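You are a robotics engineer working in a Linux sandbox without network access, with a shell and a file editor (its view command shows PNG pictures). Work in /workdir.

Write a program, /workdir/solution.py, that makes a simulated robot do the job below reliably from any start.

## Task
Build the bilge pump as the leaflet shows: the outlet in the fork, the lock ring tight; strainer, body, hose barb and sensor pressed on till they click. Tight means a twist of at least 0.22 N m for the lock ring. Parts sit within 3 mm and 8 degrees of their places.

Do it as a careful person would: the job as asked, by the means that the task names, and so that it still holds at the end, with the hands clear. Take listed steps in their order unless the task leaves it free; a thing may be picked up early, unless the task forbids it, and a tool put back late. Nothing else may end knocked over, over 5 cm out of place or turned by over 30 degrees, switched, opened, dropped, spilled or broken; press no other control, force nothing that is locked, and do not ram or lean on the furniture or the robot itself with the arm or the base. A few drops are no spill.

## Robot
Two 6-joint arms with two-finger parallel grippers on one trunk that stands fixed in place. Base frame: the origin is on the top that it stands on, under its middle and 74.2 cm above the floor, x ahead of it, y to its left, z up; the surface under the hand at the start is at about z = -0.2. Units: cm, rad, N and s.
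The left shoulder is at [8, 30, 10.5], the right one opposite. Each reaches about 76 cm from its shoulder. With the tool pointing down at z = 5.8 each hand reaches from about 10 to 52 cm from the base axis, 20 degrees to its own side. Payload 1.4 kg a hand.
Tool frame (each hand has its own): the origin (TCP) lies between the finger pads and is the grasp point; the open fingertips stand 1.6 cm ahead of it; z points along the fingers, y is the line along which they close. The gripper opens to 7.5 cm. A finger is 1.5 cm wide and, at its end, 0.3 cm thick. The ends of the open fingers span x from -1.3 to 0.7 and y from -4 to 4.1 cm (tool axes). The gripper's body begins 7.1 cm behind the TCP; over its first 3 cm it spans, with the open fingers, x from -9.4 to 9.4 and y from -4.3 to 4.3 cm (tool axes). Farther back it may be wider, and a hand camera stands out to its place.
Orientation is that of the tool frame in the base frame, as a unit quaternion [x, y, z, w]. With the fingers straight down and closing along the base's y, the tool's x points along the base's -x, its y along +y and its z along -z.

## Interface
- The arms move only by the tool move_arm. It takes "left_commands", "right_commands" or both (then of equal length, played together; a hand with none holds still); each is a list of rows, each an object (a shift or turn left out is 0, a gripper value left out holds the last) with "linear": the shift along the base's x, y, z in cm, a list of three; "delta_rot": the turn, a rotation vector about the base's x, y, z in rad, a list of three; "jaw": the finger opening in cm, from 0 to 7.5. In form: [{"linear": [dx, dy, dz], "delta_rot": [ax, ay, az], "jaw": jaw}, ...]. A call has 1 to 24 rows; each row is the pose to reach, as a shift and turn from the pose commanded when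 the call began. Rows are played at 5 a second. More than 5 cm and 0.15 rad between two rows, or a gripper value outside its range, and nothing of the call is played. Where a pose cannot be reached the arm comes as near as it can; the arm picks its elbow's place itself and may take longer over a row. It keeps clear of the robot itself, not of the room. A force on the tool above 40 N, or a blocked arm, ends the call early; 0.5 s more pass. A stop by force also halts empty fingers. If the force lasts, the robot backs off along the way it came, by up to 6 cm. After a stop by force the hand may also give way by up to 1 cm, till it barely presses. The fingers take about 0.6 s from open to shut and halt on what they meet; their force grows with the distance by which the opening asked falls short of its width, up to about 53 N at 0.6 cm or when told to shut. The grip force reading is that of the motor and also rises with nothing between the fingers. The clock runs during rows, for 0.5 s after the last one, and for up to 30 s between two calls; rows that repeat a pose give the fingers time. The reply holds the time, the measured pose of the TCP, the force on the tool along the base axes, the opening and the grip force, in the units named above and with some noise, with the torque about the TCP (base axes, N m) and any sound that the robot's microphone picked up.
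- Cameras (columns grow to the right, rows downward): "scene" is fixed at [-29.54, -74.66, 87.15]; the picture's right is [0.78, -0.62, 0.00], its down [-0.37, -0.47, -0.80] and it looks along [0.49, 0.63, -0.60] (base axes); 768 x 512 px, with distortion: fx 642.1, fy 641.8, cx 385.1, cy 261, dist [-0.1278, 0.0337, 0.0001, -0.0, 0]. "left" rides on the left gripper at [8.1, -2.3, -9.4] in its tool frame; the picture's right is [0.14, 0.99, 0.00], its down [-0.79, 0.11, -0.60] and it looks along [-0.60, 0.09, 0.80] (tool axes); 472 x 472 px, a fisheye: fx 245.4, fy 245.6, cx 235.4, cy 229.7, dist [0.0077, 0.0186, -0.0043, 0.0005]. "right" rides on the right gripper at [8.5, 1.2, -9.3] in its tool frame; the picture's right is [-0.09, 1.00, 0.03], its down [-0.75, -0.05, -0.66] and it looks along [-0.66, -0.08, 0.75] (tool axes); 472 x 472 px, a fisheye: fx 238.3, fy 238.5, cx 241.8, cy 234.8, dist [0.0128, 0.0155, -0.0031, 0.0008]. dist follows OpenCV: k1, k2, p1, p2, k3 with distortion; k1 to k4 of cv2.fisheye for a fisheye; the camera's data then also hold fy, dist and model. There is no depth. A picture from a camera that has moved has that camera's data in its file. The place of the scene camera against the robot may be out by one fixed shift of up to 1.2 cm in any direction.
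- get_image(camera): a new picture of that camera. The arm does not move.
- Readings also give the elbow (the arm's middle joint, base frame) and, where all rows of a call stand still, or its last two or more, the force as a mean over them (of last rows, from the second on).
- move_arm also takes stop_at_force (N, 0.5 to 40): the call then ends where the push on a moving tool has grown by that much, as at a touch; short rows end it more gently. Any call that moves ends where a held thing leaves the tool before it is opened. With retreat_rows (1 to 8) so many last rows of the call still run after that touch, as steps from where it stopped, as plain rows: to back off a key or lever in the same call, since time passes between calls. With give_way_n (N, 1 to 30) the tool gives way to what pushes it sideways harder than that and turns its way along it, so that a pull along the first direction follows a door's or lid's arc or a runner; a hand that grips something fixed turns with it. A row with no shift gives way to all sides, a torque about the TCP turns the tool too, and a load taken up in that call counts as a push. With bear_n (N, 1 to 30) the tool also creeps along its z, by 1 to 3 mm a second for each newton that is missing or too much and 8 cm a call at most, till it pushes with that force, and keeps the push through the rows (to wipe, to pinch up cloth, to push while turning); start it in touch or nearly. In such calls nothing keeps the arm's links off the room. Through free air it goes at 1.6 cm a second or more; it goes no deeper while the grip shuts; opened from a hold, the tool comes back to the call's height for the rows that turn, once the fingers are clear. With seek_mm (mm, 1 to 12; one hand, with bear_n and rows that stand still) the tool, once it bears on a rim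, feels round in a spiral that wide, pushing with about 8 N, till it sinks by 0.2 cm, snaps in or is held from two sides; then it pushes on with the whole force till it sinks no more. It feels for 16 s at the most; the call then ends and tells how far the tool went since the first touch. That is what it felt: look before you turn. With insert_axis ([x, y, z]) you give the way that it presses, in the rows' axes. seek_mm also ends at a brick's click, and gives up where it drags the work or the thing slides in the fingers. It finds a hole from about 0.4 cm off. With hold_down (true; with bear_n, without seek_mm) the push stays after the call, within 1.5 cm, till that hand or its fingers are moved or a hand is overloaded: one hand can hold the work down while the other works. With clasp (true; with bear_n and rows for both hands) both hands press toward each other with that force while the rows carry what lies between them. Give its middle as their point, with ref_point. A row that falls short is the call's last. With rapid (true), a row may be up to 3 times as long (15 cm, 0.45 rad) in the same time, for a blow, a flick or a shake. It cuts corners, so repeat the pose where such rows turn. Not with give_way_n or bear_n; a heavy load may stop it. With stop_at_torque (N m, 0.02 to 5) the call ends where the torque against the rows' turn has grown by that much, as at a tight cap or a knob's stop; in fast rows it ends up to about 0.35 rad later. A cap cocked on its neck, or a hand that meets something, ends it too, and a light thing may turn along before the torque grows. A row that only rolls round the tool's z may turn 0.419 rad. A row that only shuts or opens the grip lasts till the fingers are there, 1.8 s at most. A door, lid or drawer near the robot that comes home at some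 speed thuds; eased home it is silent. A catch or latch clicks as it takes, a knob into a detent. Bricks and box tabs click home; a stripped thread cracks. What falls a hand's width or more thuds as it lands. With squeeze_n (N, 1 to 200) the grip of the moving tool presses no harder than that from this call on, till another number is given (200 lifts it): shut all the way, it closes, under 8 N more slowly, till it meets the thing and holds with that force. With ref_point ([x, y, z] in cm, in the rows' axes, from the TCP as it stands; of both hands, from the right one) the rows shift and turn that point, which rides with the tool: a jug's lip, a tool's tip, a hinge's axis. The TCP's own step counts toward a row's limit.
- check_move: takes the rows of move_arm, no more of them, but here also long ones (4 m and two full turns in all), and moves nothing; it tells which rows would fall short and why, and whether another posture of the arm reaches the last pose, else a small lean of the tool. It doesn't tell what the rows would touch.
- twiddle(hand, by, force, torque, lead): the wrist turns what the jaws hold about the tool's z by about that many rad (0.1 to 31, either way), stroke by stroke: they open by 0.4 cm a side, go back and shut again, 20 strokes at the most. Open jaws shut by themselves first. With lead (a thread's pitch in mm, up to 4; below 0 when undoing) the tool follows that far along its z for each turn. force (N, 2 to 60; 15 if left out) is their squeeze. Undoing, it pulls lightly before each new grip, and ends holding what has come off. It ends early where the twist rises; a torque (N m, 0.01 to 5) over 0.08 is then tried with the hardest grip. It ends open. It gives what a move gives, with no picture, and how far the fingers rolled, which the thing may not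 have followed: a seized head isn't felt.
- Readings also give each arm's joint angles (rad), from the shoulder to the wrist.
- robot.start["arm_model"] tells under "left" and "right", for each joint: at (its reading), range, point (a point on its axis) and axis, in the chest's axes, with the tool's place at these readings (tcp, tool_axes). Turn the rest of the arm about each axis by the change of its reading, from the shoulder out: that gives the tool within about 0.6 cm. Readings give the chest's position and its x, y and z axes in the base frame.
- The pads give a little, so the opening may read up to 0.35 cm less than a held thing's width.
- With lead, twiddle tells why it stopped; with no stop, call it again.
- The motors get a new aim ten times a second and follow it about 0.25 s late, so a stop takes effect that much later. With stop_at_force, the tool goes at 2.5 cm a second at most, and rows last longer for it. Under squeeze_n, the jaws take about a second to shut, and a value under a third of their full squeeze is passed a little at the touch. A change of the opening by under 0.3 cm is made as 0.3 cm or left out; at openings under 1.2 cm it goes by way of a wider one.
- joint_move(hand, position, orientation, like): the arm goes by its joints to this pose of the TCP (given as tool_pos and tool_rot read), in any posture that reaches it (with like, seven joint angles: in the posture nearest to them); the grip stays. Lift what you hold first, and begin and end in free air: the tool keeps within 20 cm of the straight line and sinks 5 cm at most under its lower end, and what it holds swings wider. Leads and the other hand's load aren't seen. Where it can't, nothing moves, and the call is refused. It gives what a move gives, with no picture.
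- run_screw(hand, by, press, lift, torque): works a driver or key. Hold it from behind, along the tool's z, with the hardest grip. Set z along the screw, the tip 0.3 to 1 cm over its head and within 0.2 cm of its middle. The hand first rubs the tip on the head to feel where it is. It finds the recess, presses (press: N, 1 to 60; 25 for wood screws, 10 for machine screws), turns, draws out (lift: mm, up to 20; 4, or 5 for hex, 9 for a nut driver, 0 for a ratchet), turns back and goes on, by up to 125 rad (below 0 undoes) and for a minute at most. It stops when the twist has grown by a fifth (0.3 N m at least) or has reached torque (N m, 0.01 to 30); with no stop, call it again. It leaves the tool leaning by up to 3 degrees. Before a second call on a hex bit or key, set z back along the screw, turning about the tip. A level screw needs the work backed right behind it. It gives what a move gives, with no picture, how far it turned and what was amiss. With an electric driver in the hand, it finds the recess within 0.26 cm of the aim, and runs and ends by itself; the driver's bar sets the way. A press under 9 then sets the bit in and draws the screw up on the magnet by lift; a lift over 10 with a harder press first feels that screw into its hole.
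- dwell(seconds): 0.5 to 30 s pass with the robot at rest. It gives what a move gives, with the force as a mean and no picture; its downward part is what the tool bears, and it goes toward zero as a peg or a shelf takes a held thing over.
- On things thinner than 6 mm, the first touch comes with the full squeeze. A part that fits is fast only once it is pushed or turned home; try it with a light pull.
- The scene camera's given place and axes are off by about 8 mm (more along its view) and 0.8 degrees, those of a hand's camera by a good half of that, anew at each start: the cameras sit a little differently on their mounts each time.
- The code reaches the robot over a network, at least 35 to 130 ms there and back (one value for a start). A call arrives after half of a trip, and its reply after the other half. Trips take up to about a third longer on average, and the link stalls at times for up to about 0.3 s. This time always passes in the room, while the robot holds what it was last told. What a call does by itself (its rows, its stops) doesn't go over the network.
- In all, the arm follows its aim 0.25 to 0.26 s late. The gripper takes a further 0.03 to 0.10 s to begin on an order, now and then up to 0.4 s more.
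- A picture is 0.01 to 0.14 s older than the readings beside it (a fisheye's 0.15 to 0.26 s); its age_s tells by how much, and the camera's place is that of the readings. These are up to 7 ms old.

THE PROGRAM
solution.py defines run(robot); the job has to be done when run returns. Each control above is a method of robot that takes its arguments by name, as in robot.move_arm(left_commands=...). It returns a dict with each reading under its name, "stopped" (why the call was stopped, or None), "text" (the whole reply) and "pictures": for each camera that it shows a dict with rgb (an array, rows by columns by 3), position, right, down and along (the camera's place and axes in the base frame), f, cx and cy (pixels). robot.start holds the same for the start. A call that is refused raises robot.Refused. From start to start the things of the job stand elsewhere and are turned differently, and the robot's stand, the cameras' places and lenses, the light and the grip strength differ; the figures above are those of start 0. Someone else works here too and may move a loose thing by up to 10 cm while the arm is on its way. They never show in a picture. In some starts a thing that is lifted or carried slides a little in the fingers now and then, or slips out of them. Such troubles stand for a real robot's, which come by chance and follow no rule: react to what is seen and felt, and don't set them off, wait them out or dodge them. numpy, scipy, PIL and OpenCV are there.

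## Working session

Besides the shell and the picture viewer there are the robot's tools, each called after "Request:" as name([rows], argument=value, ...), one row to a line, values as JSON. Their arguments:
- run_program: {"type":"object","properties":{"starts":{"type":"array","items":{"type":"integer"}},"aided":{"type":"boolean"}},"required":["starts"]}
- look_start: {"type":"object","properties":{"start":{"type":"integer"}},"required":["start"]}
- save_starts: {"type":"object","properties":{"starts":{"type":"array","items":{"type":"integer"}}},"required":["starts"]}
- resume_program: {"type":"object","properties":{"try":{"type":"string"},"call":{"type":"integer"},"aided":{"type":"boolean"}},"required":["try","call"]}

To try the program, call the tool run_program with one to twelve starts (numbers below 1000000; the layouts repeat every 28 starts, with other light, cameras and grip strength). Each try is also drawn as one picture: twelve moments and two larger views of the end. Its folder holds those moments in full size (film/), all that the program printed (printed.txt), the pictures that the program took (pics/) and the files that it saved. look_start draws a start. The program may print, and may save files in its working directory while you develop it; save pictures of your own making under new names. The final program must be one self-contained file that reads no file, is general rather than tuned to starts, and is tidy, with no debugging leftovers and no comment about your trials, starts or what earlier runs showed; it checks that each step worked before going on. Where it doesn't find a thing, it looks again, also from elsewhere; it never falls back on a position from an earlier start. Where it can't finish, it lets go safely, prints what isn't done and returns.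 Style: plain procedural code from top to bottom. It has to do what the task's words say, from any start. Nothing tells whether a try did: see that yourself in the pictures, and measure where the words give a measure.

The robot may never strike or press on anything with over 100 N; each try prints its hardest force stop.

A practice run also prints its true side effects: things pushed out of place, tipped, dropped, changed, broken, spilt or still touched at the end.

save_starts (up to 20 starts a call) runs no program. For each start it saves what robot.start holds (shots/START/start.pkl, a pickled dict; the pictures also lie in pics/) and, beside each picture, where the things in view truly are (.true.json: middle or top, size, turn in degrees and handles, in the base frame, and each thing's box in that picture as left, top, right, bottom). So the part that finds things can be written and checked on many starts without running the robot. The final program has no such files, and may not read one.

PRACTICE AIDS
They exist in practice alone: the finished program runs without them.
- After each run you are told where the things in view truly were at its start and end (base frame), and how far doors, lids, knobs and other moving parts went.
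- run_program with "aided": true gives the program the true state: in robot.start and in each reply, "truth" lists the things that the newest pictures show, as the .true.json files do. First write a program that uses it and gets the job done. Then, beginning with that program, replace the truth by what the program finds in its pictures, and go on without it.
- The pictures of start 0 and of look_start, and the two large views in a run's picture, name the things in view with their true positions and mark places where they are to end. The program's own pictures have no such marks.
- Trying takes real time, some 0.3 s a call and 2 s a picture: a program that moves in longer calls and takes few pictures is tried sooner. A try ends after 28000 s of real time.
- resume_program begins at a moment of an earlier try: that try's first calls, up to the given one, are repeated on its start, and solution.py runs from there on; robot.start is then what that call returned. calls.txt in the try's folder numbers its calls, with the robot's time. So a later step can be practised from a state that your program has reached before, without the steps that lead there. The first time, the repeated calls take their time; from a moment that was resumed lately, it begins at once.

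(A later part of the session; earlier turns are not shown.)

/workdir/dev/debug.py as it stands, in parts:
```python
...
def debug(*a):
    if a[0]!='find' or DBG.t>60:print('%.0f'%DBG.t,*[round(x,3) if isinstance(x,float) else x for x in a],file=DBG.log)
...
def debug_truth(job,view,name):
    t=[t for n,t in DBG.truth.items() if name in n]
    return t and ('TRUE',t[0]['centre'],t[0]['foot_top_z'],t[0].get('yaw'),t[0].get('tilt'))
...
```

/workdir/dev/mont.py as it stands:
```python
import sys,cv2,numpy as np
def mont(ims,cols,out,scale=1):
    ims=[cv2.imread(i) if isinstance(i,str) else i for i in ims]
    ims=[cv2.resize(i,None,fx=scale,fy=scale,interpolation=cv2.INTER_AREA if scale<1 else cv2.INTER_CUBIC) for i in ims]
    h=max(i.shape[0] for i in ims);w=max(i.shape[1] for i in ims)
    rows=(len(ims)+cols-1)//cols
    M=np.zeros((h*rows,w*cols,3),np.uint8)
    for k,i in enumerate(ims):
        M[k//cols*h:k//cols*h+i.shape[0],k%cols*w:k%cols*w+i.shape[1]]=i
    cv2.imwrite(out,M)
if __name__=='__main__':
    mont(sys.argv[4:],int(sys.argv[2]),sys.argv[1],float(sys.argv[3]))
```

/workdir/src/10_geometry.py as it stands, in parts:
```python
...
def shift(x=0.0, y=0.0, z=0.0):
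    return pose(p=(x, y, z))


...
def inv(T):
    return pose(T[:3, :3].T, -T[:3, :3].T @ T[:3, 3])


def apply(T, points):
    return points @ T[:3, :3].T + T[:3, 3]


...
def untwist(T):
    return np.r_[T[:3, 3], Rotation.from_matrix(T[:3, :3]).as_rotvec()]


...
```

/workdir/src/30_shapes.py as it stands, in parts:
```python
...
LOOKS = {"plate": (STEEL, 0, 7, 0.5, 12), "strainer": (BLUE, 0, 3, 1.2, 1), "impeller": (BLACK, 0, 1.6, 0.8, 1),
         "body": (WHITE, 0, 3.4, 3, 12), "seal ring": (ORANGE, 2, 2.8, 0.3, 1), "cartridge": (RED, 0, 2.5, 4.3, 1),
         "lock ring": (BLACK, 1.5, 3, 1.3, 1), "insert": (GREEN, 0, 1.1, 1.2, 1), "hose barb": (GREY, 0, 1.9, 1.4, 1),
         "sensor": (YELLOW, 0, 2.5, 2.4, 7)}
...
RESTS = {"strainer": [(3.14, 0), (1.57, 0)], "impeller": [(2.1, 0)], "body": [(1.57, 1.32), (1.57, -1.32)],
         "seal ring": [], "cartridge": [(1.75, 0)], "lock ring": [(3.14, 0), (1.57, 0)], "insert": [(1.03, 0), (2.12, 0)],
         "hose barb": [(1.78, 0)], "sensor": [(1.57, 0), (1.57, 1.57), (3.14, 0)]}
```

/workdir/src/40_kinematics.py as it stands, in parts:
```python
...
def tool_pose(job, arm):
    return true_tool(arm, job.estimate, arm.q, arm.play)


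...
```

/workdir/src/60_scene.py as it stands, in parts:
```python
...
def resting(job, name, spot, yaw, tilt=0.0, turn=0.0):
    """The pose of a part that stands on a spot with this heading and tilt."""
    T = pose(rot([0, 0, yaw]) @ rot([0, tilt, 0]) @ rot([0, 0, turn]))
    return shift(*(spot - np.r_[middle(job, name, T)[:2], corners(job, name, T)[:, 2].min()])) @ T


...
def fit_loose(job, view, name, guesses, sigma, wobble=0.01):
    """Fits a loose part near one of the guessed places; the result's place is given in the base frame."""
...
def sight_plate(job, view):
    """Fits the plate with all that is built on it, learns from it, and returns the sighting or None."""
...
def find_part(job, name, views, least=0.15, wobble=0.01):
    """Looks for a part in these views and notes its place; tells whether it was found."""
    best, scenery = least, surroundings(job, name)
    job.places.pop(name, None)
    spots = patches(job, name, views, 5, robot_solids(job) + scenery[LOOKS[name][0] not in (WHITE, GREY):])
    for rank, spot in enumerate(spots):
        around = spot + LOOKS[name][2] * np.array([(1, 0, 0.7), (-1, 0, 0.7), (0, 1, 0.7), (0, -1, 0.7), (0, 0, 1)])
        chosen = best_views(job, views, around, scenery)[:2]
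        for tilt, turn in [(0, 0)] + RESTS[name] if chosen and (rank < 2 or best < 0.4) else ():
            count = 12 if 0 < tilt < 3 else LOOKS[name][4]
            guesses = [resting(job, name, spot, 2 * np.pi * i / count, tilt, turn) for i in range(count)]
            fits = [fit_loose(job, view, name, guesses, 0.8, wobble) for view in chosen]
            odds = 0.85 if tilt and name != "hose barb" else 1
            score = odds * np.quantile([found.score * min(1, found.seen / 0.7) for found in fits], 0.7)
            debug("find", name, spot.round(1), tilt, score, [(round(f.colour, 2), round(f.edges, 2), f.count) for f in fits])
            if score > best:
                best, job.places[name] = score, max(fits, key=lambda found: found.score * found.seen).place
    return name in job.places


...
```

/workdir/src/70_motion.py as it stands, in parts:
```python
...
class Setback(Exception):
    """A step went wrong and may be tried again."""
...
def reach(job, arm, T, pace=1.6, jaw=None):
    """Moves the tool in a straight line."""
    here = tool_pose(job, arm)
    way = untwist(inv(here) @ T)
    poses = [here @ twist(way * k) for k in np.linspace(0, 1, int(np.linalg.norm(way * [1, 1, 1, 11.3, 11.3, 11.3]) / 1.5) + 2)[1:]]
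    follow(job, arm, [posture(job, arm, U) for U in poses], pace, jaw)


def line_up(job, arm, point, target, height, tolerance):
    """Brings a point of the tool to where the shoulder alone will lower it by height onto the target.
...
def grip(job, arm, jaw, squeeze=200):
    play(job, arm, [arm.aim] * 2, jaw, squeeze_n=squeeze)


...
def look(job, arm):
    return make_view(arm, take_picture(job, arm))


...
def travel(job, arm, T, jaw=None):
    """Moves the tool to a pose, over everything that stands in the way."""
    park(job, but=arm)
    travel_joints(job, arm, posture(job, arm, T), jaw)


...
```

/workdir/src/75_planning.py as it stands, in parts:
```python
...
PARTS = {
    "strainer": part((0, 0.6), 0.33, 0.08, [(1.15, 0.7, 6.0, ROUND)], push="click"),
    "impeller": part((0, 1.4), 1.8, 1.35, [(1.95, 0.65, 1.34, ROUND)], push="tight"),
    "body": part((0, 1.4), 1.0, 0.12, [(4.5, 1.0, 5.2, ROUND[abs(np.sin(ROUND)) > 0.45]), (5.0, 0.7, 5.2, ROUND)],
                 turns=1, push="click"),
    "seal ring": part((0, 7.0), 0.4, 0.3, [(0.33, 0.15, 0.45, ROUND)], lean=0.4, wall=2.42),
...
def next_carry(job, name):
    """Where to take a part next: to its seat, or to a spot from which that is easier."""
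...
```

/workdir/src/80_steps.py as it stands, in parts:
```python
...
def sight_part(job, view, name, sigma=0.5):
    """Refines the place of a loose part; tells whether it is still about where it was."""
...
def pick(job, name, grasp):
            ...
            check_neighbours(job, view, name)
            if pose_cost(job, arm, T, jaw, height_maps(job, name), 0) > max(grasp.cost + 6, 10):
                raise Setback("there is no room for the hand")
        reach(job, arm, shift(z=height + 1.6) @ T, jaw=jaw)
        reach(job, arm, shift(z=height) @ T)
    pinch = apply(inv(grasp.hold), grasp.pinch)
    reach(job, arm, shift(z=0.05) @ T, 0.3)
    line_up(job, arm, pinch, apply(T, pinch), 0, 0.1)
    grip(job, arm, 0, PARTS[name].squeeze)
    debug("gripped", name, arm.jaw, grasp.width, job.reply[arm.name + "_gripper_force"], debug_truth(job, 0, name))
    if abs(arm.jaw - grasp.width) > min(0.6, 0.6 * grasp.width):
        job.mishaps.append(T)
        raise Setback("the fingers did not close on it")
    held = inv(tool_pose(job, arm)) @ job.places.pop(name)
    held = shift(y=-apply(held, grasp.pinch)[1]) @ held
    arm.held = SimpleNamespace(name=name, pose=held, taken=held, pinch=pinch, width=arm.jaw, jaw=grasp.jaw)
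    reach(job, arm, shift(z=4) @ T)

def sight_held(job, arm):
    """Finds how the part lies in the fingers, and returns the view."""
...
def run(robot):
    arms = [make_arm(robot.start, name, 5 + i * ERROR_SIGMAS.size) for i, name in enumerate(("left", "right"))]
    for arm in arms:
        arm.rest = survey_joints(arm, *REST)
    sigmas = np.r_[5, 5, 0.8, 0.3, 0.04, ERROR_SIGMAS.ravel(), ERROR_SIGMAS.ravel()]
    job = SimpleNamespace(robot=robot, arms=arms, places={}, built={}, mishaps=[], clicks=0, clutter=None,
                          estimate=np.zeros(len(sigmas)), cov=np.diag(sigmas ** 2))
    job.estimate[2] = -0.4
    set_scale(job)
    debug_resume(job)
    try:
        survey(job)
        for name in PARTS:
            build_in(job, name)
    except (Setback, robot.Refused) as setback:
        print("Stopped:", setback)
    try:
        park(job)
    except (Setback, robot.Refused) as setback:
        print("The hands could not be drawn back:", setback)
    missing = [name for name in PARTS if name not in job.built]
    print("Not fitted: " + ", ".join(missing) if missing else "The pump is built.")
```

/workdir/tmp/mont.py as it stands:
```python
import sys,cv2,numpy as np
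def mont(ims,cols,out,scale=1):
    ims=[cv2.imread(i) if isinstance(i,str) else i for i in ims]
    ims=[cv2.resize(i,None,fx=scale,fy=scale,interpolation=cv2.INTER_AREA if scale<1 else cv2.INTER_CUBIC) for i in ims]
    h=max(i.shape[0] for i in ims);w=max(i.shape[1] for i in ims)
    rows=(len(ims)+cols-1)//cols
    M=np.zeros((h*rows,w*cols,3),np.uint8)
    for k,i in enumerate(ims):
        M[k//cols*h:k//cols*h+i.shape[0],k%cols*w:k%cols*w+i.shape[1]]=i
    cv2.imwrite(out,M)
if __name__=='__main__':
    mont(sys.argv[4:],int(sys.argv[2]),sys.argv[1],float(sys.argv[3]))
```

```bash
cd /workdir && cat dev/debug.py dev/build.sh dev/lg.sh dev/crop.py dev/t1.py dev/t2.py dev/lib.py; cat dev/resume.txt
```

```text
import pickle,os
np.set_printoptions(suppress=True,linewidth=200,precision=3,legacy='1.25');cv2.setNumThreads(1)
DBG=SimpleNamespace(n=0,calls=0,t=0,log=open('log.txt','w',buffering=1),truth={},trace=open('trace.pkl','wb'))
def debug(*a):
    if a[0]!='find' or DBG.t>60:print('%.0f'%DBG.t,*[round(x,3) if isinstance(x,float) else x for x in a],file=DBG.log)
def debug_reply(job,r):
    DBG.t=r['time_s'];x=[(k,r[k]) for k in r if not any(w in k for w in('allow','mean force','truth','_tool_','wrist_force','_torque','gripper_','joint angles','elbow','chest','time_s','text','pictures')) and r[k] is not None]
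    if x:debug('   >>',x)
    pickle.dump((DBG.t,[(a.q,a.aim,r[a.name+'_wrist_force'],r[a.name+'_torque']) for a in job.arms],{n:(t.get('centre'),t.get('yaw'),t.get('tilt')) for n,t in DBG.truth.items()}),DBG.trace);DBG.trace.flush()
def debug_fit(tag,view,items,*a):
    im=cv2.resize(view.lens['rgb'][...,::-1],None,fx=2,fy=2,interpolation=cv2.INTER_CUBIC);DBG.n+=1
    for shape,f in items:
        if f is None:debug('#%d'%DBG.n,tag,'NONE');continue
        e=edgelets(view,placed(shape,f.pose),view.hand,[],4*PIXEL*np.linalg.norm(f.pose[:3,3]))
        for x,y in (project(view.lens,e.points)+.5)*2-.5:cv2.circle(im,(int(x*8),int(y*8)),7,(255,0,255),-1,cv2.LINE_AA,3)
        debug('#%d'%DBG.n,tag,'c%.2f e%.2f n%d'%(f.colour,f.edges,f.count),*a)
    cv2.putText(im:=im[::-1,::-1].copy(),'%d %s'%(DBG.n,tag),(200,330),0,.9,(0,255,255),2);cv2.imwrite('f%03d.jpg'%DBG.n,im)
def debug_truth(job,view,name):
    t=[t for n,t in DBG.truth.items() if name in n]
    return t and ('TRUE',t[0]['centre'],t[0]['foot_top_z'],t[0].get('yaw'),t[0].get('tilt'))
class Counting:
    def __init__(s,r):s.r=r;s.start=r.start;s.Refused=r.Refused
    def __getattr__(s,k):
        def f(**kw):
            DBG.calls+=1;r=getattr(s.r,k)(**kw);DBG.truth.update({t['name']:t for t in r.get('truth') or []});return r
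        return f
def debug_resume(job):
    job.robot=Counting(job.robot)
    if job.robot.start.get('resumed'):
        d,DBG.calls=pickle.load(open(open('/workdir/dev/resume.txt').read().strip(),'rb'));vars(job).update(d);set_scale(job)
def debug_checkpoint(job,name):
    note(job,job.robot.dwell(seconds=.5))
    pickle.dump(({k:v for k,v in vars(job).items() if k!='robot'},DBG.calls),open('ck%d.pkl'%DBG.calls,'wb'));debug('CHECKPOINT',DBG.calls,name,'cpu %.0f'%time.process_time())
_run=run
def run(robot):
    if robot.start.get('time_s',1)>0:robot.start=dict(pickle.load(open('/workdir/shots/0/start.pkl','rb')),resumed=1)
    _run(robot)
_survey=survey
def survey(job):
    if job.clutter is None:_survey(job)
_build_in=build_in
def build_in(job,name):
    if name not in job.built:_build_in(job,name)
#!/bin/bash
# dev build: with debug hooks (+ optional experiment file). final: ./dev/build.sh final
cd /workdir
if [ "$1" = final ]; then cat src/*.py | grep -v '^ *debug' > solution.py; else (echo "import os;os.environ['OMP_NUM_THREADS']=os.environ['OPENBLAS_NUM_THREADS']='1'"; cat src/*.py dev/debug.py $1) > solution.py; fi
python3 -m py_compile solution.py
#!/bin/bash
# lg.sh RUN [exclude-regex]
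grep -v "${2:-settle\|plate c}" /workdir/runs/$1/log.txt | sed "s/  */ /g; s/\[ /[/g; s/ \]/]/g; s/'TRUE', //; s/\b0\././g; s/, /,/g" | cut -c1-${3:-150}
import cv2,numpy as np,sys
sys.path.insert(0,'/workdir/dev')
from mont import mont
ims=[]
for a in sys.argv[1:]:
    if '_' in a:run=a;continue
    full=a.endswith('f');im=cv2.imread(f'/workdir/runs/{run}/f{int(a.strip("f")):03d}.jpg')
    im=cv2.resize(im[100:900,72:872] if full else im[380:740,270:630],(450,450),interpolation=cv2.INTER_AREA if full else cv2.INTER_CUBIC)
    cv2.putText(im,run[9:]+' #'+a,(5,20),0,.6,(0,255,255),2);ims.append(im)
mont(ims,min(len(ims),3 if len(ims) in(5,6,9) else 4),'/workdir/tmp/m.png')
exec(open('dev/lib.py').read())
np.set_printoptions(legacy='1.25')
def setup(s,run='010'):
    L=pickle.load(open(f'runs/{run}_start{s}/log.pkl','rb'));st=L[0][1];L=[l for l in L if l[0]=='pic']
    job=SimpleNamespace(arms=[make_arm(st,'left',5),make_arm(st,'right',35)],places={},built={},estimate=np.zeros(65),cov=np.diag(np.r_[5,5,.8,.3,.04,ERROR_SIGMAS.ravel(),ERROR_SIGMAS.ravel()]**2))
    job.estimate[[2,4]]=-.4,-.02;set_scale(job);views=[]
    for arm in job.arms:
        P=[dict(l[3],play=np.zeros(6)) for l in L if l[1]==arm.name];f=calibrate_camera(arm,P);views+=[make_view(arm,p) for p in P]
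    truth={TN[t['name']]:t for l in L for t in l[5] if t['name'] in TN}
    t0=time.time();ok=find_plate(job,views)
    print(s,ok,job.estimate[:4],round(job.scale,3),'true',round(SC[s%28]*.97,3),truth['body']['foot_top_z'][0],'t %.1f'%(time.time()-t0))
    return job,views,truth
if __name__=='__main__':
  for s in map(int,sys.argv[1:]):
    job,views,truth=setup(s);t0=time.time();R={}
    for name in ['cartridge','sensor','strainer','body','lock ring','seal ring','insert','impeller','hose barb']:
        DBG.clear();find_part(job,name,views);R[name]=list(DBG)
    E={n:(T-truepose(truth[n],job.scale))[:3,3] for n,T in job.places.items()};m=np.median(list(E.values()),0)
    for name,D in R.items():
        sc=[round(float(np.mean([c*e for c,e,n in d[-1]])),2) for d in D];e=E.get(name,m+99)-m
        if np.linalg.norm(e)>.8 or max(sc)<.3 or sorted(sc+[0])[-2]>.6*max(sc):print('   ',name,e,sc,D[int(np.argmax(sc))][-1] if sc else '')
    map_clutter(job,views);H=height_maps(job,None);print('   t',round(time.time()-t0,1));cv2.imwrite(f'tmp/h{s}.png',np.dstack([job.bare*90,np.sqrt((H[0]-job.estimate[2]).clip(0,13))*70,job.clutter*20]).astype(np.uint8)[::-1,::-1]);pickle.dump(job,open(f'tmp/job{s}.pkl','wb'))
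exec(open('dev/lib.py').read())
np.set_printoptions(legacy='1.25',precision=1)
for s in sys.argv[1:]:
    job=pickle.load(open(s if '/' in s else f'tmp/job{s}.pkl','rb'))
    if '/' in s:job=SimpleNamespace(**job[0])
    job.mishaps=[];set_scale(job);out=[]
    for name in PARTS:
        o=name[:4]
        for k in range(4):
            if name not in job.places:break
            t=time.time();c=next_carry(job,name);t=time.time()-t
            if not c.grasp:o+=' FAIL%s'%job.places[name][:2,3];break
            o+=' %s%.1f'%(c.grasp.arm.name[0],c.cost)+('(%.0fs)'%t if t>2 else '')
            if c.rest is None:break
            o+='>%s/%.2f'%(c.rest[:2,3].round(),tilt_of(c.goal));job.places[name]=c.rest
        job.places.pop(name,0);job.built[name]=seat_pose(job,name);out.append(o)
    print(s,' | '.join(out))
import sys,pickle,glob,os;sys.path.insert(0,'/workdir/dev')
for f in sorted(glob.glob('/workdir/src/*.py')):exec(compile(open(f).read(),f,'exec'))
from mont import mont
np.set_printoptions(suppress=True,linewidth=200,precision=3);cv2.setNumThreads(1)
TN={'impeller':'impeller','seal ring':'seal ring','motor cartridge':'cartridge','strainer base':'strainer','pump body':'body','lock ring':'lock ring','hose barb':'hose barb','water level sensor':'sensor','non-return insert':'insert'}
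SC=pickle.load(open('/workdir/dev/scales.pkl','rb'))
def truepose(t,s):
    a=np.radians(t['yaw']);c=np.array(t['centre'],float)
    T=upright(np.r_[c[:2],t['foot_top_z'][0]],a)
    if t['name']=='pump body':T=T@shift(-2.1*s)
    if t['name']=='hose barb':T=upright(c,a)@pose(rot([0,np.radians(t['tilt']),0]))@shift(z=-2.2*s)
    return T
def canvas(view,z=2):return cv2.resize(view.lens['rgb'][...,::-1],None,fx=z,fy=z,interpolation=cv2.INTER_CUBIC)
def draw(im,view,shape,T,col=(255,0,255),z=2,blockers=None):
    e=edgelets(view,placed(shape,T),view.hand if blockers is None else blockers,[],3*PIXEL*np.linalg.norm(T[:3,3]))
    for x,y in (project(view.lens,e.points)+.5)*z-.5:cv2.circle(im,(int(x*8),int(y*8)),7,col,-1,cv2.LINE_AA,3)
DBG=[]
def debug(*a):DBG.append(a)
/workdir/runs/020_start10/ck249.pkl
```

```bash
cd /workdir && python3 - <<'E'
import re
p='src/60_scene.py';s=open(p).read()
old=s[s.index("        for tilt, turn in [(0, 0)] + RESTS[name] if chosen"):s.index("            score = odds * np.quantile")]
new='''        for tilt, turn in [(0, 0)] + RESTS[name] if chosen and (rank < 2 or best < 0.4) else ():
            odds = 1 if not tilt or name == "hose barb" else 0.35 if name not in job.handled else 0.55 if tilt > 3 else 0.85
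            if 0.8 * odds < best:
                continue
            count = 12 if 0 < tilt < 3 else LOOKS[name][4]
            guesses = [resting(job, name, spot, 2 * np.pi * i / count, tilt, turn) for i in range(count)]
            fits = [fit_loose(job, view, name, guesses, 0.8, wobble) for view in chosen]
'''
s=s.replace(old,new);open(p,'w').write(s)
p='src/80_steps.py';s=open(p).read()
s=s.replace("places={}, built={}, mishaps=[]","places={}, built={}, handled=set(), mishaps=[]")
s=s.replace("    grip(job, arm, 0, PARTS[name].squeeze)\n","    job.handled.add(name)\n    grip(job, arm, 0, PARTS[name].squeeze)\n")
open(p,'w').write(s)
p='dev/t1.py';s=open(p).read();s=s.replace("built={},","built={},handled=set(),");open(p,'w').write(s)
E
OMP_NUM_THREADS=1 python3 dev/t1.py 0 6; dev/build.sh
```

```text
0 True [31.013 16.535 -0.072 -1.521] 0.949 true 0.958 -0.2 t 5.9
    body [ 0.    -0.323  0.161] [0.27, 0.03, 0.06, 0.1, 0.02] [(0.66, 0.66, 199), (0.37, 0.3, 164)]
   t 7.3
6 True [30.187 -0.105 -0.304 -1.542] 0.988 true 1.003 -0.9 t 6.3
   t 6.8
```

Request:
run_program(starts=[10,2,3], aided=true)

```text
start 10: the program ran to its end; ended at 492 s after 389 calls; force stops 0; side effects: none; picture: runs/023_start10/film.png
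truly, at the start (base frame, cm): impeller middle [13.8, 10.8, 1.1], turned -84.0 degrees; seal ring middle [48.1, 12.5, 0.1], turned -55.0 degrees; motor cartridge middle [16.9, -1.8, 2.9], turned 166.0 degrees; non-return insert middle [37.8, -7.8, 1.0], turned 103.0 degrees; strainer base middle [42.6, -13.5, 1.1], turned 90.0 degrees; pump body middle [37.1, 24.6, 2.7], turned -14.0 degrees; lock ring middle [27.2, 24.4, 0.8], turned -107.0 degrees; hose barb middle [37.0, -23.6, 1.2], turned 157.0 degrees; water level sensor middle [19.7, -15.0, 1.5], turned -60.0 degrees; red plug middle [38.0, -29.5, 0.6], turned -83.0 degrees; red plug middle [33.3, -41.7, 0.6], turned -126.0 degrees; red lead middle [25.5, -34.2, 0.1]; blue plug middle [34.5, -54.5, 0.6], turned -145.0 degrees; leaflet middle [64.3, 8.1, 13.5], turned -87.0 degrees
truly, at the end (base frame, cm): motor cartridge middle [31.2, 11.6, 8.3], turned -162.0 degrees; non-return insert middle [21.0, 0.8, 0.7], turned 93.0 degrees; strainer base middle [31.1, 11.6, 1.6], turned 122.0 degrees; pump body middle [31.2, 9.5, 4.1], turned -88.0 degrees; lock ring middle [31.1, 11.6, 7.0], turned -32.0 degrees; hose barb middle [37.0, -23.6, 1.2], turned 157.0 degrees; water level sensor middle [19.7, -15.0, 1.5], turned -60.0 degrees; red lead middle [25.5, -34.2, 0.1]; red plug middle [33.3, -41.7, 0.6], turned -126.0 degrees; red plug middle [38.0, -29.5, 0.6], turned -83.0 degrees; blue plug middle [34.5, -54.5, 0.6], turned -145.0 degrees
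The insert: it does not sit as it should
The insert: it is no longer where it was
The insert: the fingers did not close on it
The insert: the fingers did not close on it
Freeing the left hand: stopped in row 1 (left hand): the held thing left the tool; the commanded pose is now the measured one
The insert: it is no longer where it was
The insert: there is no way to take it
The insert: there is no way to take it
The insert: there is no way to take it
The insert: there is no way to take it
The insert: there is no way to take it
The insert: there is no way to take it
The insert: there is no way to take it
Stopped: the insert could not be fitted
Not fitted: insert, hose barb, sensor

start 2: the program ran to its end; ended at 658 s after 531 calls; force stops 0; side effects: none; picture: runs/023_start2/film.png
truly, at the start (base frame, cm): impeller middle [34.7, 29.0, 0.5], turned -162.0 degrees; seal ring middle [35.2, -18.3, -0.4], turned -49.0 degrees; motor cartridge middle [23.1, -26.7, 2.4], turned 56.0 degrees; non-return insert middle [41.5, -19.8, 0.5], turned -44.0 degrees; strainer base middle [42.5, 18.5, 0.5], turned 168.0 degrees; pump body middle [18.2, -5.7, 2.2], turned 61.0 degrees; lock ring middle [24.1, 22.7, 0.3], turned -25.0 degrees; hose barb middle [49.1, -27.4, 0.7], turned -62.0 degrees; water level sensor middle [46.4, -6.9, 1.0], turned -100.0 degrees; red plug middle [35.9, -38.1, 0.1], turned -125.0 degrees; red lead middle [24.5, -42.4, -0.4]; red plug middle [32.5, -54.0, 0.1], turned -116.0 degrees; blue plug middle [33.0, -56.2, 0.1], turned -92.0 degrees; leaflet middle [65.4, 5.0, 13.0], turned -87.0 degrees
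truly, at the end (base frame, cm): motor cartridge middle [34.0, 2.8, 7.8], turned 99.0 degrees; non-return insert middle [34.8, -6.1, 1.0], turned 162.0 degrees; strainer base middle [34.1, 2.8, 1.1], turned 107.0 degrees; pump body middle [34.1, 0.8, 3.6], turned -90.0 degrees; lock ring middle [34.1, 2.8, 6.4], turned -124.0 degrees; hose barb middle [49.1, -27.4, 0.7], turned -62.0 degrees; water level sensor middle [46.4, -6.9, 1.0], turned -100.0 degrees; red lead middle [24.5, -42.4, -0.4]; red plug middle [35.9, -38.1, 0.1], turned -125.0 degrees; red plug middle [32.5, -54.0, 0.1], turned -116.0 degrees; blue plug middle [33.0, -56.2, 0.1], turned -92.0 degrees
The insert: stopped in row 2 (right hand): the held thing left the tool; the commanded pose is now the measured one
The insert: the fingers did not close on it
The insert: the fingers did not close on it
The insert: the fingers did not close on it
The insert: the fingers did not close on it
The insert: the fingers did not close on it
The insert: the fingers did not close on it
The insert: the fingers did not close on it
The insert: it does not sit as it should
The insert: it is no longer where it was
The insert: there is no way to take it
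The insert: there is no way to take it
Stopped: the insert could not be fitted
Not fitted: insert, hose barb, sensor

start 3: the program ran to its end; ended at 1443 s after 936 calls; force stops 0; side effects: none; picture: runs/023_start3/film.png
truly, at the start (base frame, cm): impeller middle [43.8, 18.6, 1.0], turned 23.0 degrees; seal ring middle [18.3, 6.0, 0.1], turned -169.0 degrees; motor cartridge middle [22.6, -29.7, 2.9], turned 64.0 degrees; non-return insert middle [45.8, -5.8, 0.9], turned -128.0 degrees; strainer base middle [46.2, 3.9, 1.0], turned -89.0 degrees; pump body middle [35.2, 22.8, 2.7], turned -136.0 degrees; lock ring middle [19.4, 15.8, 0.7], turned -2.0 degrees; hose barb middle [31.2, -16.1, 1.2], turned 2.0 degrees; water level sensor middle [40.8, -20.1, 1.5], turned -63.0 degrees; red plug middle [33.2, -36.9, 0.6], turned -95.0 degrees; red lead middle [23.5, -44.9, 0.1]; red plug middle [34.1, -56.8, 0.6], turned -120.0 degrees; blue plug middle [27.3, -56.4, 0.5], turned -101.0 degrees; leaflet middle [66.3, -3.4, 12.4], turned -90.0 degrees
truly, at the end (base frame, cm): motor cartridge middle [33.9, 3.1, 8.3], turned 136.0 degrees; non-return insert middle [33.8, -2.3, 6.7], turned -128.0 degrees; pump body middle [33.8, 1.0, 4.1], turned -93.0 degrees; lock ring middle [33.9, 3.1, 7.0], turned 33.0 degrees; hose barb middle [31.2, -16.1, 1.2], turned 2.0 degrees; water level sensor middle [40.8, -20.1, 1.5], turned -63.0 degrees; red plug middle [33.2, -36.9, 0.6], turned -95.0 degrees; red lead middle [23.5, -44.9, 0.1]; blue plug middle [27.3, -56.4, 0.5], turned -101.0 degrees; red plug middle [34.1, -56.8, 0.6], turned -120.0 degrees
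The insert: it does not sit as it should
The insert: it is no longer where it was
The insert: there is no way to take it
The insert: it is not to be seen
The insert: it is not to be seen
The insert: it is not to be seen
The insert: it is not to be seen
The insert: it is not to be seen
The insert: it is not to be seen
The insert: it is not to be seen
The insert: it is not to be seen
The insert: it is not to be seen
Stopped: the insert could not be fitted
Not fitted: insert, hose barb, sensor
```

```bash
cd /workdir && for s in 10 2 3; do echo "--- $s"; dev/lg.sh 023_start$s 'settle\|plate c\|find' 170 | sed -n '/===== insert/,$p' | head -34; done
```

```text
--- 10
356 ===== insert right .875 [37.137 -7.353 -.277] None
363 #43 part insert c0.93 e0.86 n66 [-.134 -.102 .508] .03 .001
366 #44 part insert c0.93 e0.85 n73 [-.033 .016 -.059] -.004 .001
375 gripped insert .95 1.122 10.2 ([37.8,-7.9,1.0],[-.2,2.1],102.0,0)
378 #45 held insert c0.66 e0.59 n54 [.198 .079 -.104 -.001 .001 .] .95 
378 offset [-.084 .245 2.214] ([31.4,6.3,8.5],[7.3,9.7],91.0,1)
380 #47 held insert c0.77 e0.66 n51 [.474 .185 -.469 -.042 .06 .002] .95 SLID
380 offset [.029 .337 .814] ([31.4,6.1,7.6],[6.4,8.7],91.0,0)
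387 gap [-.044 .007 .845] .3 ([30.9,6.2,7.6],[6.4,8.8],92.0,0)
388 gap [.102 .018 .381] 3.1 ([31.0,6.1,7.0],[5.8,8.3],91.0,4)
389 gap [.097 -.01 .312] 3.7 ([31.0,6.1,7.0],[5.7,8.3],91.0,4)
389 gap [.097 -.01 .312] 3.7 ([31.0,6.1,7.0],[5.7,8.3],91.0,4)
389 stir 1.3
392 gap [.071 -.067 .261] -.3 ([30.9,6.0,7.0],[5.8,8.3],91.0,4)
392 stir 2
394 gap [. -.082 .259] 3.3 ([30.9,6.0,7.0],[5.8,8.3],92.0,4)
394 stir 2.6
396 gap [-.037 -.173 .318] 4.8 ([30.8,6.0,7.0],[5.8,8.2],90.0,4)
396 stir 3.1
398 gap [-.196 -.242 .303] 4.8 ([30.6,5.9,7.0],[5.8,8.2],94.0,3)
398 stir 3.5
401 gap [-1.208 -1.073 -.034] 2.0 ([29.6,5.2,6.8],[5.4,8.1],93.0,8)
401 gap [-1.208 -1.073 -.034] 2.0 ([29.6,5.2,6.8],[5.4,8.1],93.0,8)
404 #49 seated insert c0.00 e0.35 n44 [.006 -.002 -.26 -.026 -.008 .] ([20.0,.8,.7],[-1.2,2.6],40.0,121)
404 SETBACK insert it does not sit as it should
411 CHECKPOINT 320 insert cpu 28
411 ===== insert left .542 [30.594 6.435 5.242] None
419 #50 part insert c0.00 e0.63 n46 [-.154 .12 .114] 5.148 .028
419 #51 part insert c0.00 e0.68 n46 [-.161 .128 .187] 5.198 .065
419 SETBACK insert it is no longer where it was
421 CHECKPOINT 324 insert cpu 29
421 ===== insert left .362 [19.169 1.099 .158] None
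423 #52 part insert c0.87 e0.72 n65 [.006 .052 -.054] -.086 .002
426 #53 part insert c0.88 e0.67 n68 [.041 -.045 .079] -.003 .003
--- 2
382 ===== insert right .698 [42.073 -20.245 -.9] None
390 #43 part insert c0.85 e0.77 n61 [-.375 .336 -.121] -.116 .001
392 #44 part insert c0.85 e0.75 n72 [.028 -.053 .052] -.065 .0
398 >> [('stopped','stopped in row 2 (right hand): the held thing left the tool; the commanded pose is now the measured one'),('stopped in row 2 (right hand)','the held t
398 SETBACK insert stopped in row 2 (right hand): the held thing left the tool; the commanded pose is now the measured one
404 CHECKPOINT 329 insert cpu 30
404 ===== insert right .697 [41.726 -19.962 -.968] None
405 #45 part insert c0.86 e0.77 n61 [.111 -.068 -.] -.06 .0
408 #46 part insert c0.86 e0.76 n71 [-.039 .038 .004] -.059 .001
414 gripped insert 1.98 1.126 4.4 ([41.6,-19.8,.5],[-.7,1.6],-40.0,0)
414 SETBACK insert the fingers did not close on it
419 CHECKPOINT 345 insert cpu 31
419 ===== insert right .762 [41.798 -19.993 -.965] None
422 #47 part insert c0.82 e0.78 n63 [.036 -.041 -.02] -.08 .001
425 #48 part insert c0.85 e0.77 n67 [.008 -.006 -.022] -.102 .001
432 gripped insert 1.84 1.126 16.9 ([41.6,-19.9,.5],[-.7,1.6],-41.0,0)
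432 SETBACK insert the fingers did not close on it
437 CHECKPOINT 363 insert cpu 33
437 ===== insert right .777 [41.842 -20.039 -1.007] None
440 #49 part insert c0.80 e0.75 n64 [-.212 .051 -.032] -.151 .002
443 #50 part insert c0.82 e0.77 n66 [.032 .053 .013] -.143 .002
448 gripped insert 1.91 1.126 8.0 ([41.6,-19.9,.5],[-.7,1.6],-55.0,0)
448 SETBACK insert the fingers did not close on it
454 CHECKPOINT 377 insert cpu 34
454 ===== insert right .864 [41.662 -19.934 -1.026] None
457 #51 part insert c0.85 e0.77 n63 [.133 -.173 .068] -.073 .002
460 #52 part insert c0.84 e0.76 n66 [.022 .047 .017] -.056 .003
466 gripped insert 1.92 1.126 6.7 ([41.6,-19.9,.5],[-.7,1.6],-55.0,0)
466 SETBACK insert the fingers did not close on it
472 CHECKPOINT 393 insert cpu 35
472 ===== insert right .898 [41.818 -20.06 -.941] None
476 #53 part insert c0.83 e0.75 n62 [-.122 -.003 -.069] -.129 .003
479 #54 part insert c0.80 e0.76 n66 [.011 .074 .03] -.098 .002
484 gripped insert 1.8 1.126 18.5 ([41.6,-19.9,.5],[-.7,1.6],-53.0,0)
--- 3
368 ===== insert right .769 [44.951 -5.429 -.438] None
376 #43 part insert c0.88 e0.79 n64 [-.18 .233 .13] -.211 .0
379 #44 part insert c0.88 e0.81 n76 [-.089 .09 .087] -.152 .001
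386 gripped insert .91 1.123 10.7 ([45.9,-5.7,.9],[-.2,2.1],-128.0,0)
389 #45 held insert c0.72 e0.59 n53 [.618 .2 -.769 -.052 .065 .006] .91 SLID
389 offset [-.083 .668 .786] ([33.7,-2.3,7.9],[6.7,9.0],-144.0,0)
391 #47 held insert c0.72 e0.57 n53 [.007 .009 -.006 -.002 .004 .] .91 
391 offset [-.089 .077 1.138] ([33.0,-2.3,8.2],[6.9,9.4],-144.0,5)
396 gap [.094 -.027 .882] 1.0 ([32.9,-2.4,7.9],[6.6,9.2],-144.0,4)
397 gap [-.045 -.068 .134] 1.6 ([32.8,-2.5,7.1],[5.9,8.4],-144.0,4)
400 #49 seated insert c0.51 e0.40 n71 [-.074 .332 .416 -.001 -.012 .] ([33.8,-2.3,6.7],[4.8,8.6],-128.0,45)
400 SETBACK insert it does not sit as it should
407 CHECKPOINT 321 insert cpu 28
407 ===== insert left .628 [32.831 -1.886 5.614] None
415 #50 part insert c0.66 e0.52 n52 [-.316 -.019 .093] 5.79 .016
415 #51 part insert c0.87 e0.62 n55 [-.247 .092 .482] 6.079 .171
417 #52 part insert c0.58 e0.47 n58 [-.231 .373 .048] 6.128 .172
417 #53 part insert c0.74 e0.52 n57 [-.5 .218 .105] 6.086 .332
417 SETBACK insert it is no longer where it was
424 CHECKPOINT 332 insert cpu 29
424 ===== insert None inf [35.557 -7.898 .438] None
424 SETBACK insert there is no way to take it
425 CHECKPOINT 333 insert cpu 29
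537 SETBACK insert it is not to be seen
544 CHECKPOINT 401 insert cpu 46
651 SETBACK insert it is not to be seen
657 CHECKPOINT 468 insert cpu 59
764 SETBACK insert it is not to be seen
770 CHECKPOINT 535 insert cpu 74
877 SETBACK insert it is not to be seen
883 CHECKPOINT 602 insert cpu 88
990 SETBACK insert it is not to be seen
996 CHECKPOINT 669 insert cpu 102
1102 SETBACK insert it is not to be seen
```

```bash
cd /workdir && python3 dev/crop.py 023_start10 43 44 45 47 023_start3 44 45 47 49
```

```text
(no output)
```

View /workdir/tmp/m.png

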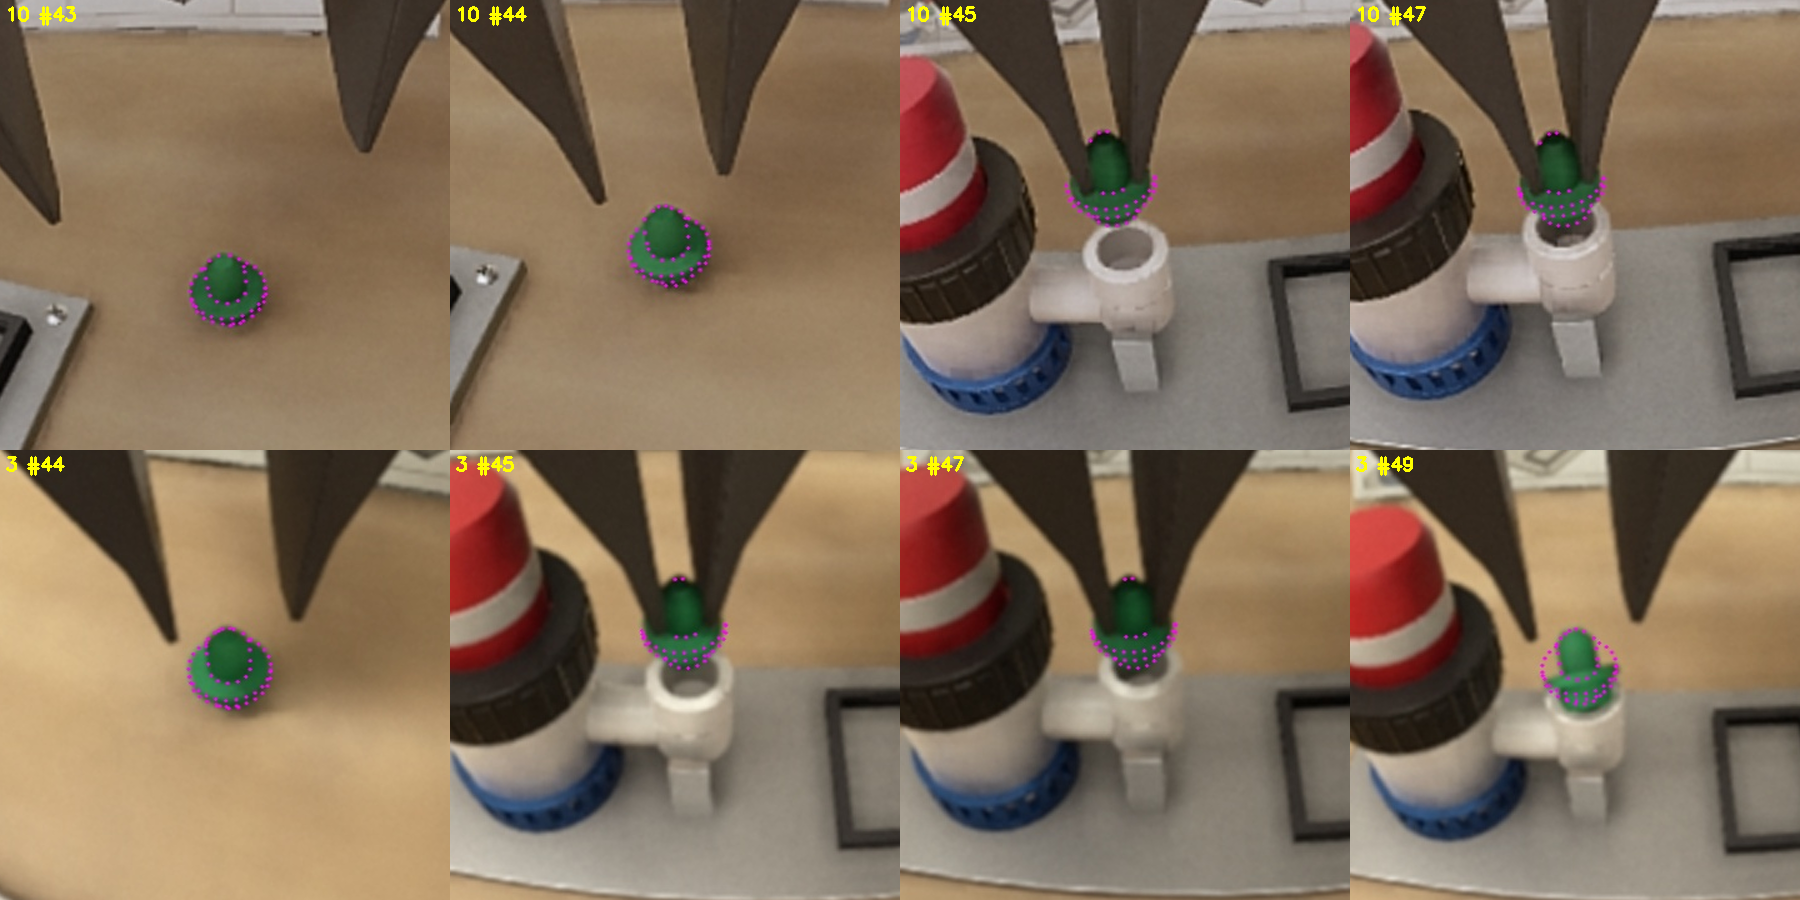

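```bash
cd /workdir && grep CHECKP runs/023_start10/log.txt runs/023_start2/log.txt runs/023_start3/log.txt | grep insert | awk '!s[substr($1,1,16)]++'; cat > dev/x10.py <<'E'
def build_in(job,name):
    if name!='insert':return
    grasp=next_carry(job,name).grasp;arm=grasp.arm
    travel(job, arm, shift(z=4.5) @ job.places[name] @ grasp.hold, 7.5)
    for height, jaw in ((2.2, grasp.jaw), (0.6, None)):
        view = look(job, arm);sight_plate(job, view);sight_part(job, view, name)
        T = job.places[name] @ grasp.hold
        reach(job, arm, shift(z=height + 1.6) @ T, jaw=jaw);reach(job, arm, shift(z=height) @ T)
    T=shift(z=.15)@T
    pinch = apply(inv(grasp.hold), grasp.pinch)
    reach(job, arm, shift(z=0.05) @ T, 0.3);line_up(job, arm, pinch, apply(T, pinch), 0, 0.1)
    view = look(job, arm);sight_part(job, view, name);V=[view.lens]
    held = inv(tool_pose(job, arm)) @ job.places.pop(name);debug('held',untwist(held))
    held = shift(y=-apply(held, grasp.pinch)[1]) @ held
    for sq in (1,2,3,4,6,10,3,1.5):
        grip(job,arm,0,sq);grip(job,arm,0,sq)
        debug('sq',sq,arm.jaw,job.reply[arm.name + "_gripper_force"], debug_truth(job, 0, name))
        if sq==1:reach(job, arm, shift(z=2) @ T)
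        arm.held = SimpleNamespace(name=name, pose=held, taken=held, pinch=pinch, width=arm.jaw, jaw=grasp.jaw)
        V.append(sight_held(job,arm).lens)
    pickle.dump((V,held,arm),open('V.pkl','wb'))
    raise Setback('end')
def park(job,but=None):pass
E
dev/build.sh dev/x10.py; ls runs/023_start10/ck*
```

```text
runs/023_start10/log.txt:356 CHECKPOINT 279 insert cpu 26
runs/023_start2/log.txt:382 CHECKPOINT 314 insert cpu 29
runs/023_start3/log.txt:368 CHECKPOINT 290 insert cpu 26
runs/023_start10/ck133.pkl
runs/023_start10/ck155.pkl
runs/023_start10/ck181.pkl
runs/023_start10/ck279.pkl
runs/023_start10/ck320.pkl
runs/023_start10/ck324.pkl
runs/023_start10/ck339.pkl
runs/023_start10/ck35.pkl
runs/023_start10/ck360.pkl
runs/023_start10/ck370.pkl
runs/023_start10/ck371.pkl
runs/023_start10/ck374.pkl
runs/023_start10/ck377.pkl
runs/023_start10/ck380.pkl
runs/023_start10/ck383.pkl
runs/023_start10/ck386.pkl
runs/023_start10/ck64.pkl
runs/023_start10/ck97.pkl
```

```bash
cd /workdir && echo /workdir/runs/023_start10/ck279.pkl > dev/resume.txt
```

```text
(no output)
```

Request:
resume_program(try="023_start10", call=279, aided=true)

```text
start 10: the program ran to its end; ended at 394 s after 39 calls; force stops 0; side effects: bp valve is still touched; picture: runs/024_start10/film.png
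truly, at the start (base frame, cm): impeller middle [13.8, 10.8, 1.1], turned -84.0 degrees; seal ring middle [48.1, 12.5, 0.1], turned -55.0 degrees; motor cartridge middle [16.9, -1.8, 2.9], turned 166.0 degrees; non-return insert middle [37.8, -7.8, 1.0], turned 103.0 degrees; strainer base middle [42.6, -13.5, 1.1], turned 90.0 degrees; pump body middle [37.1, 24.6, 2.7], turned -14.0 degrees; lock ring middle [27.2, 24.4, 0.8], turned -107.0 degrees; hose barb middle [37.0, -23.6, 1.2], turned 157.0 degrees; water level sensor middle [19.7, -15.0, 1.5], turned -60.0 degrees; red plug middle [38.0, -29.5, 0.6], turned -83.0 degrees; red plug middle [33.3, -41.7, 0.6], turned -126.0 degrees; red lead middle [25.5, -34.2, 0.1]; blue plug middle [34.5, -54.5, 0.6], turned -145.0 degrees; leaflet middle [64.3, 8.1, 13.5], turned -87.0 degrees
truly, at the end (base frame, cm): seal ring middle [31.2, 11.6, 6.9], turned -24.0 degrees; motor cartridge middle [31.2, 11.6, 8.3], turned -162.0 degrees; non-return insert middle [37.8, -7.9, 3.2], turned 103.0 degrees; strainer base middle [31.1, 11.6, 1.6], turned 122.0 degrees; pump body middle [31.2, 9.5, 4.1], turned -88.0 degrees; lock ring middle [31.1, 11.6, 7.0], turned -32.0 degrees; hose barb middle [37.0, -23.6, 1.2], turned 157.0 degrees; red plug middle [38.0, -29.5, 0.6], turned -83.0 degrees; red lead middle [25.5, -34.2, 0.1]; leaflet middle [64.3, 8.1, 13.5], turned -87.0 degrees; red plug middle [33.3, -41.7, 0.6], turned -126.0 degrees
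Stopped: end
Not fitted: insert, hose barb, sensor
```

```bash
cd /workdir && ls -d runs/024*; dev/lg.sh 024_start10; dev/lg.sh 023_start10 'settle\|plate c\|find\|gap\|turn' | head -60
```

```text
runs/024_start10
360 #1 part insert c0.94 e0.80 n64 [-.156 -.087 .504] .034 .001
363 #2 part insert c0.93 e0.82 n73 [-.052 .07 -.044] .003 .001
370 #3 part insert c0.92 e0.77 n86 [.029 .006 .064] .066 .002
370 held [.238 .012 2.742 .77 -2.874 -.068]
374 sq 1 1.03 5.6 ([37.8,-7.8,1.0],[-.2,2.2],103.0,1)
376 #4 held insert c0.76 e0.68 n54 [.098 .031 -.145 -.002 .003 -.] 1.03 
378 sq 2 1.03 5.4 ([37.8,-7.9,3.2],[2.0,4.3],103.0,0)
378 #5 held insert c0.76 e0.68 n54 [.101 .032 -.149 -.002 .004 -.] 1.03 
381 sq 3 1.03 5.5 ([37.8,-7.9,3.2],[2.0,4.3],103.0,0)
381 #6 held insert c0.76 e0.67 n54 [.096 .029 -.145 -.002 .003 -.] 1.03 
383 sq 4 1.03 5.4 ([37.8,-7.9,3.2],[2.0,4.3],103.0,0)
383 #7 held insert c0.77 e0.66 n54 [.096 .029 -.143 -.002 .004 -.] 1.03 
386 sq 6 1.03 6.0 ([37.8,-7.9,3.2],[2.0,4.3],103.0,0)
386 #8 held insert c0.76 e0.66 n54 [.099 .032 -.147 -.002 .003 -.] 1.03 
388 sq 10 .99 8.5 ([37.8,-7.9,3.2],[2.0,4.3],103.0,0)
388 #9 held insert c0.77 e0.69 n50 [.318 .124 -.43 -.025 .044 -.001] .99 SLID
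391 sq 3 .99 7.3 ([37.8,-7.9,3.2],[2.0,4.3],103.0,0)
391 #10 held insert c0.80 e0.70 n51 [.286 .112 -.405 -.028 .049 -.001] .99 SLID
393 sq 1.5 1.03 5.6 ([37.8,-7.9,3.2],[2.0,4.3],103.0,0)
393 #11 held insert c0.76 e0.67 n54 [.097 .029 -.144 -.002 .003 -.] 1.03 
60 CHECKPOINT 35 strainer cpu 12
60 ===== strainer right .473 [41.922 -13.095 -.161] None
63 #1 part strainer c0.69 e0.87 n251 [-.077 -.053 .082] .088 .006
66 #2 part strainer c0.66 e0.85 n284 [.054 .107 .028] .098 .01
73 gripped strainer 5.7 5.733 54.7 ([42.6,-13.6,1.1],[-.2,2.3],90.0,0)
77 #3 held strainer c0.61 e0.75 n291 [.006 .004 -.037 .003 .003 -.002] 5.7 
77 offset [-.037 .013 1.521] ([31.2,11.6,3.1],[1.8,4.4],124.0,1)
78 #5 held strainer c0.60 e0.76 n291 [.016 .007 -.049 .003 .004 -.002] 5.7 
78 offset [-.162 .352 1.131] ([31.5,11.8,2.8],[1.5,4.1],123.0,1)
86 >> [('heard','snap')]
91 #7 seated strainer c0.72 e0.86 n272 [.022 -.018 .017 .002 .004 .] ([31.1,11.6,1.7],[.4,2.9],123.0,0)
93 CHECKPOINT 64 impeller cpu 14
93 ===== impeller left .311 [12.915 10.829 -.388] None
101 #8 part impeller c0.97 e0.79 n100 [.084 -.039 .223] -.217 .007
104 #9 part impeller c0.90 e0.79 n114 [-.037 -.001 .073] -.189 .011
110 gripped impeller 1.22 1.284 55.2 ([13.8,10.8,1.1],[-.2,2.3],-82.0,0)
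113 #10 held impeller c0.83 e0.73 n91 [.028 -.018 .024 -.001 -.001 .] 1.22 
113 offset [.391 .318 3.116] ([31.2,11.5,5.4],[4.2,6.7],-49.0,1)
115 #12 held impeller c0.77 e0.74 n91 [.03 -.027 .013 -.009 -.004 .] 1.22 
115 offset [-.236 -.178 1.851] ([30.9,11.8,4.5],[3.2,5.7],-49.0,1)
130 #14 seated impeller c0.92 e0.76 n90 [.024 .014 -.073 -. -. -.] ([31.1,11.6,2.4],[1.2,3.7],-50.0,1)
131 CHECKPOINT 97 body cpu 15
131 ===== body left .378 [34.268 25.428 -.331] None
134 #15 part body c0.63 e0.69 n304 [-.193 .007 .412] -.088 .01
136 #16 part body c0.61 e0.68 n324 [-.106 .049 .023] -.062 .006
144 gripped body 4.9 4.979 55.1 ([37.1,24.6,2.7],[-.2,5.6],-14.0,0)
149 #17 held body c0.84 e0.74 n335 [.12 .016 -.003 .003 -.008 -.004] 4.9 
149 offset [.022 .026 2.134] ([31.2,9.5,6.3],[3.4,9.2],-86.0,0)
151 #19 held body c0.82 e0.73 n334 [.13 .021 -.013 .004 -.008 -.006] 4.9 
151 offset [-.045 -.09 1.388] ([31.1,9.6,5.5],[2.6,8.5],-87.0,1)
156 stir 1.3
158 stir 2
160 stir 2.6
163 stir 3.1
169 >> [('heard','snap')]
173 #21 seated body c0.82 e0.77 n286 [-.135 -.021 .097 -. .002 .006] ([31.3,9.5,4.1],[1.2,7.0],-86.0,0)
175 CHECKPOINT 133 seal ring cpu 17
175 ===== seal ring left 7.304 [47.078 12.939 -.262] None
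177 #22 part seal ring c0.86 e0.94 n163 [.148 .066 .663] .164 .01
180 #23 part seal ring c0.85 e0.93 n158 [-.057 -.006 .024] .18 .018
185 gripped seal ring .38 .431 55.3 ([48.1,12.4,.1],[-.2,.5],-57.0,1)
188 #24 held seal ring c0.94 e0.91 n133 [-.056 -.049 -.012 .004 -.006 -.] .38 
188 offset [-.143 .097 1.503] ([31.3,11.7,8.3],[7.9,8.7],-23.0,2)
190 #26 held seal ring c0.95 e0.94 n132 [-.015 -.065 -.057 .003 -.004 -.001] .38 
190 offset [-.099 -.002 .697] ([31.1,11.7,7.6],[7.2,7.9],-23.0,1)
197 #28 seated seal ring c0.96 e0.90 n117 [-.003 .093 -.078 .036 .004 -.] ([31.2,11.6,6.9],[6.6,7.2],-22.0,0)
198 CHECKPOINT 155 cartridge cpu 19
198 ===== cartridge left .422 [16.065 -1.681 .107] None
201 #29 part cartridge c0.83 e0.78 n196 [.025 .019 .072] -.011 .002
204 #30 part cartridge c0.85 e0.80 n218 [-.008 .003 -.011] -.028 .001
210 gripped cartridge 3.72 3.768 54.6 ([16.9,-1.8,2.9],[-.2,6.0],166.0,0)
214 #31 held cartridge c0.84 e0.79 n219 [-.022 -.016 -.011 -. .005 -.] 3.72 
214 offset [.109 .208 2.529] ([31.3,11.5,10.8],[7.6,13.9],-160.0,0)
215 #33 held cartridge c0.84 e0.79 n220 [-.021 .005 -.015 .004 .005 -.] 3.72 
215 offset [-.097 -.041 1.857] ([31.2,11.6,10.2],[7.0,13.3],-160.0,0)
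224 #35 seated cartridge c0.84 e0.76 n214 [-.12 -.174 -.012 -.037 .015 .] ([31.2,11.6,8.3],[5.2,11.4],-160.0,0)
226 CHECKPOINT 181 lock ring cpu 22
226 ===== lock ring left 1.151 [26.181 25.094 -.183] None
229 #36 part lock ring c0.63 e0.77 n243 [-.04 -.355 .277] -.111 .012
231 #37 part lock ring c0.62 e0.76 n272 [.03 -.016 .039] -.101 .016
```

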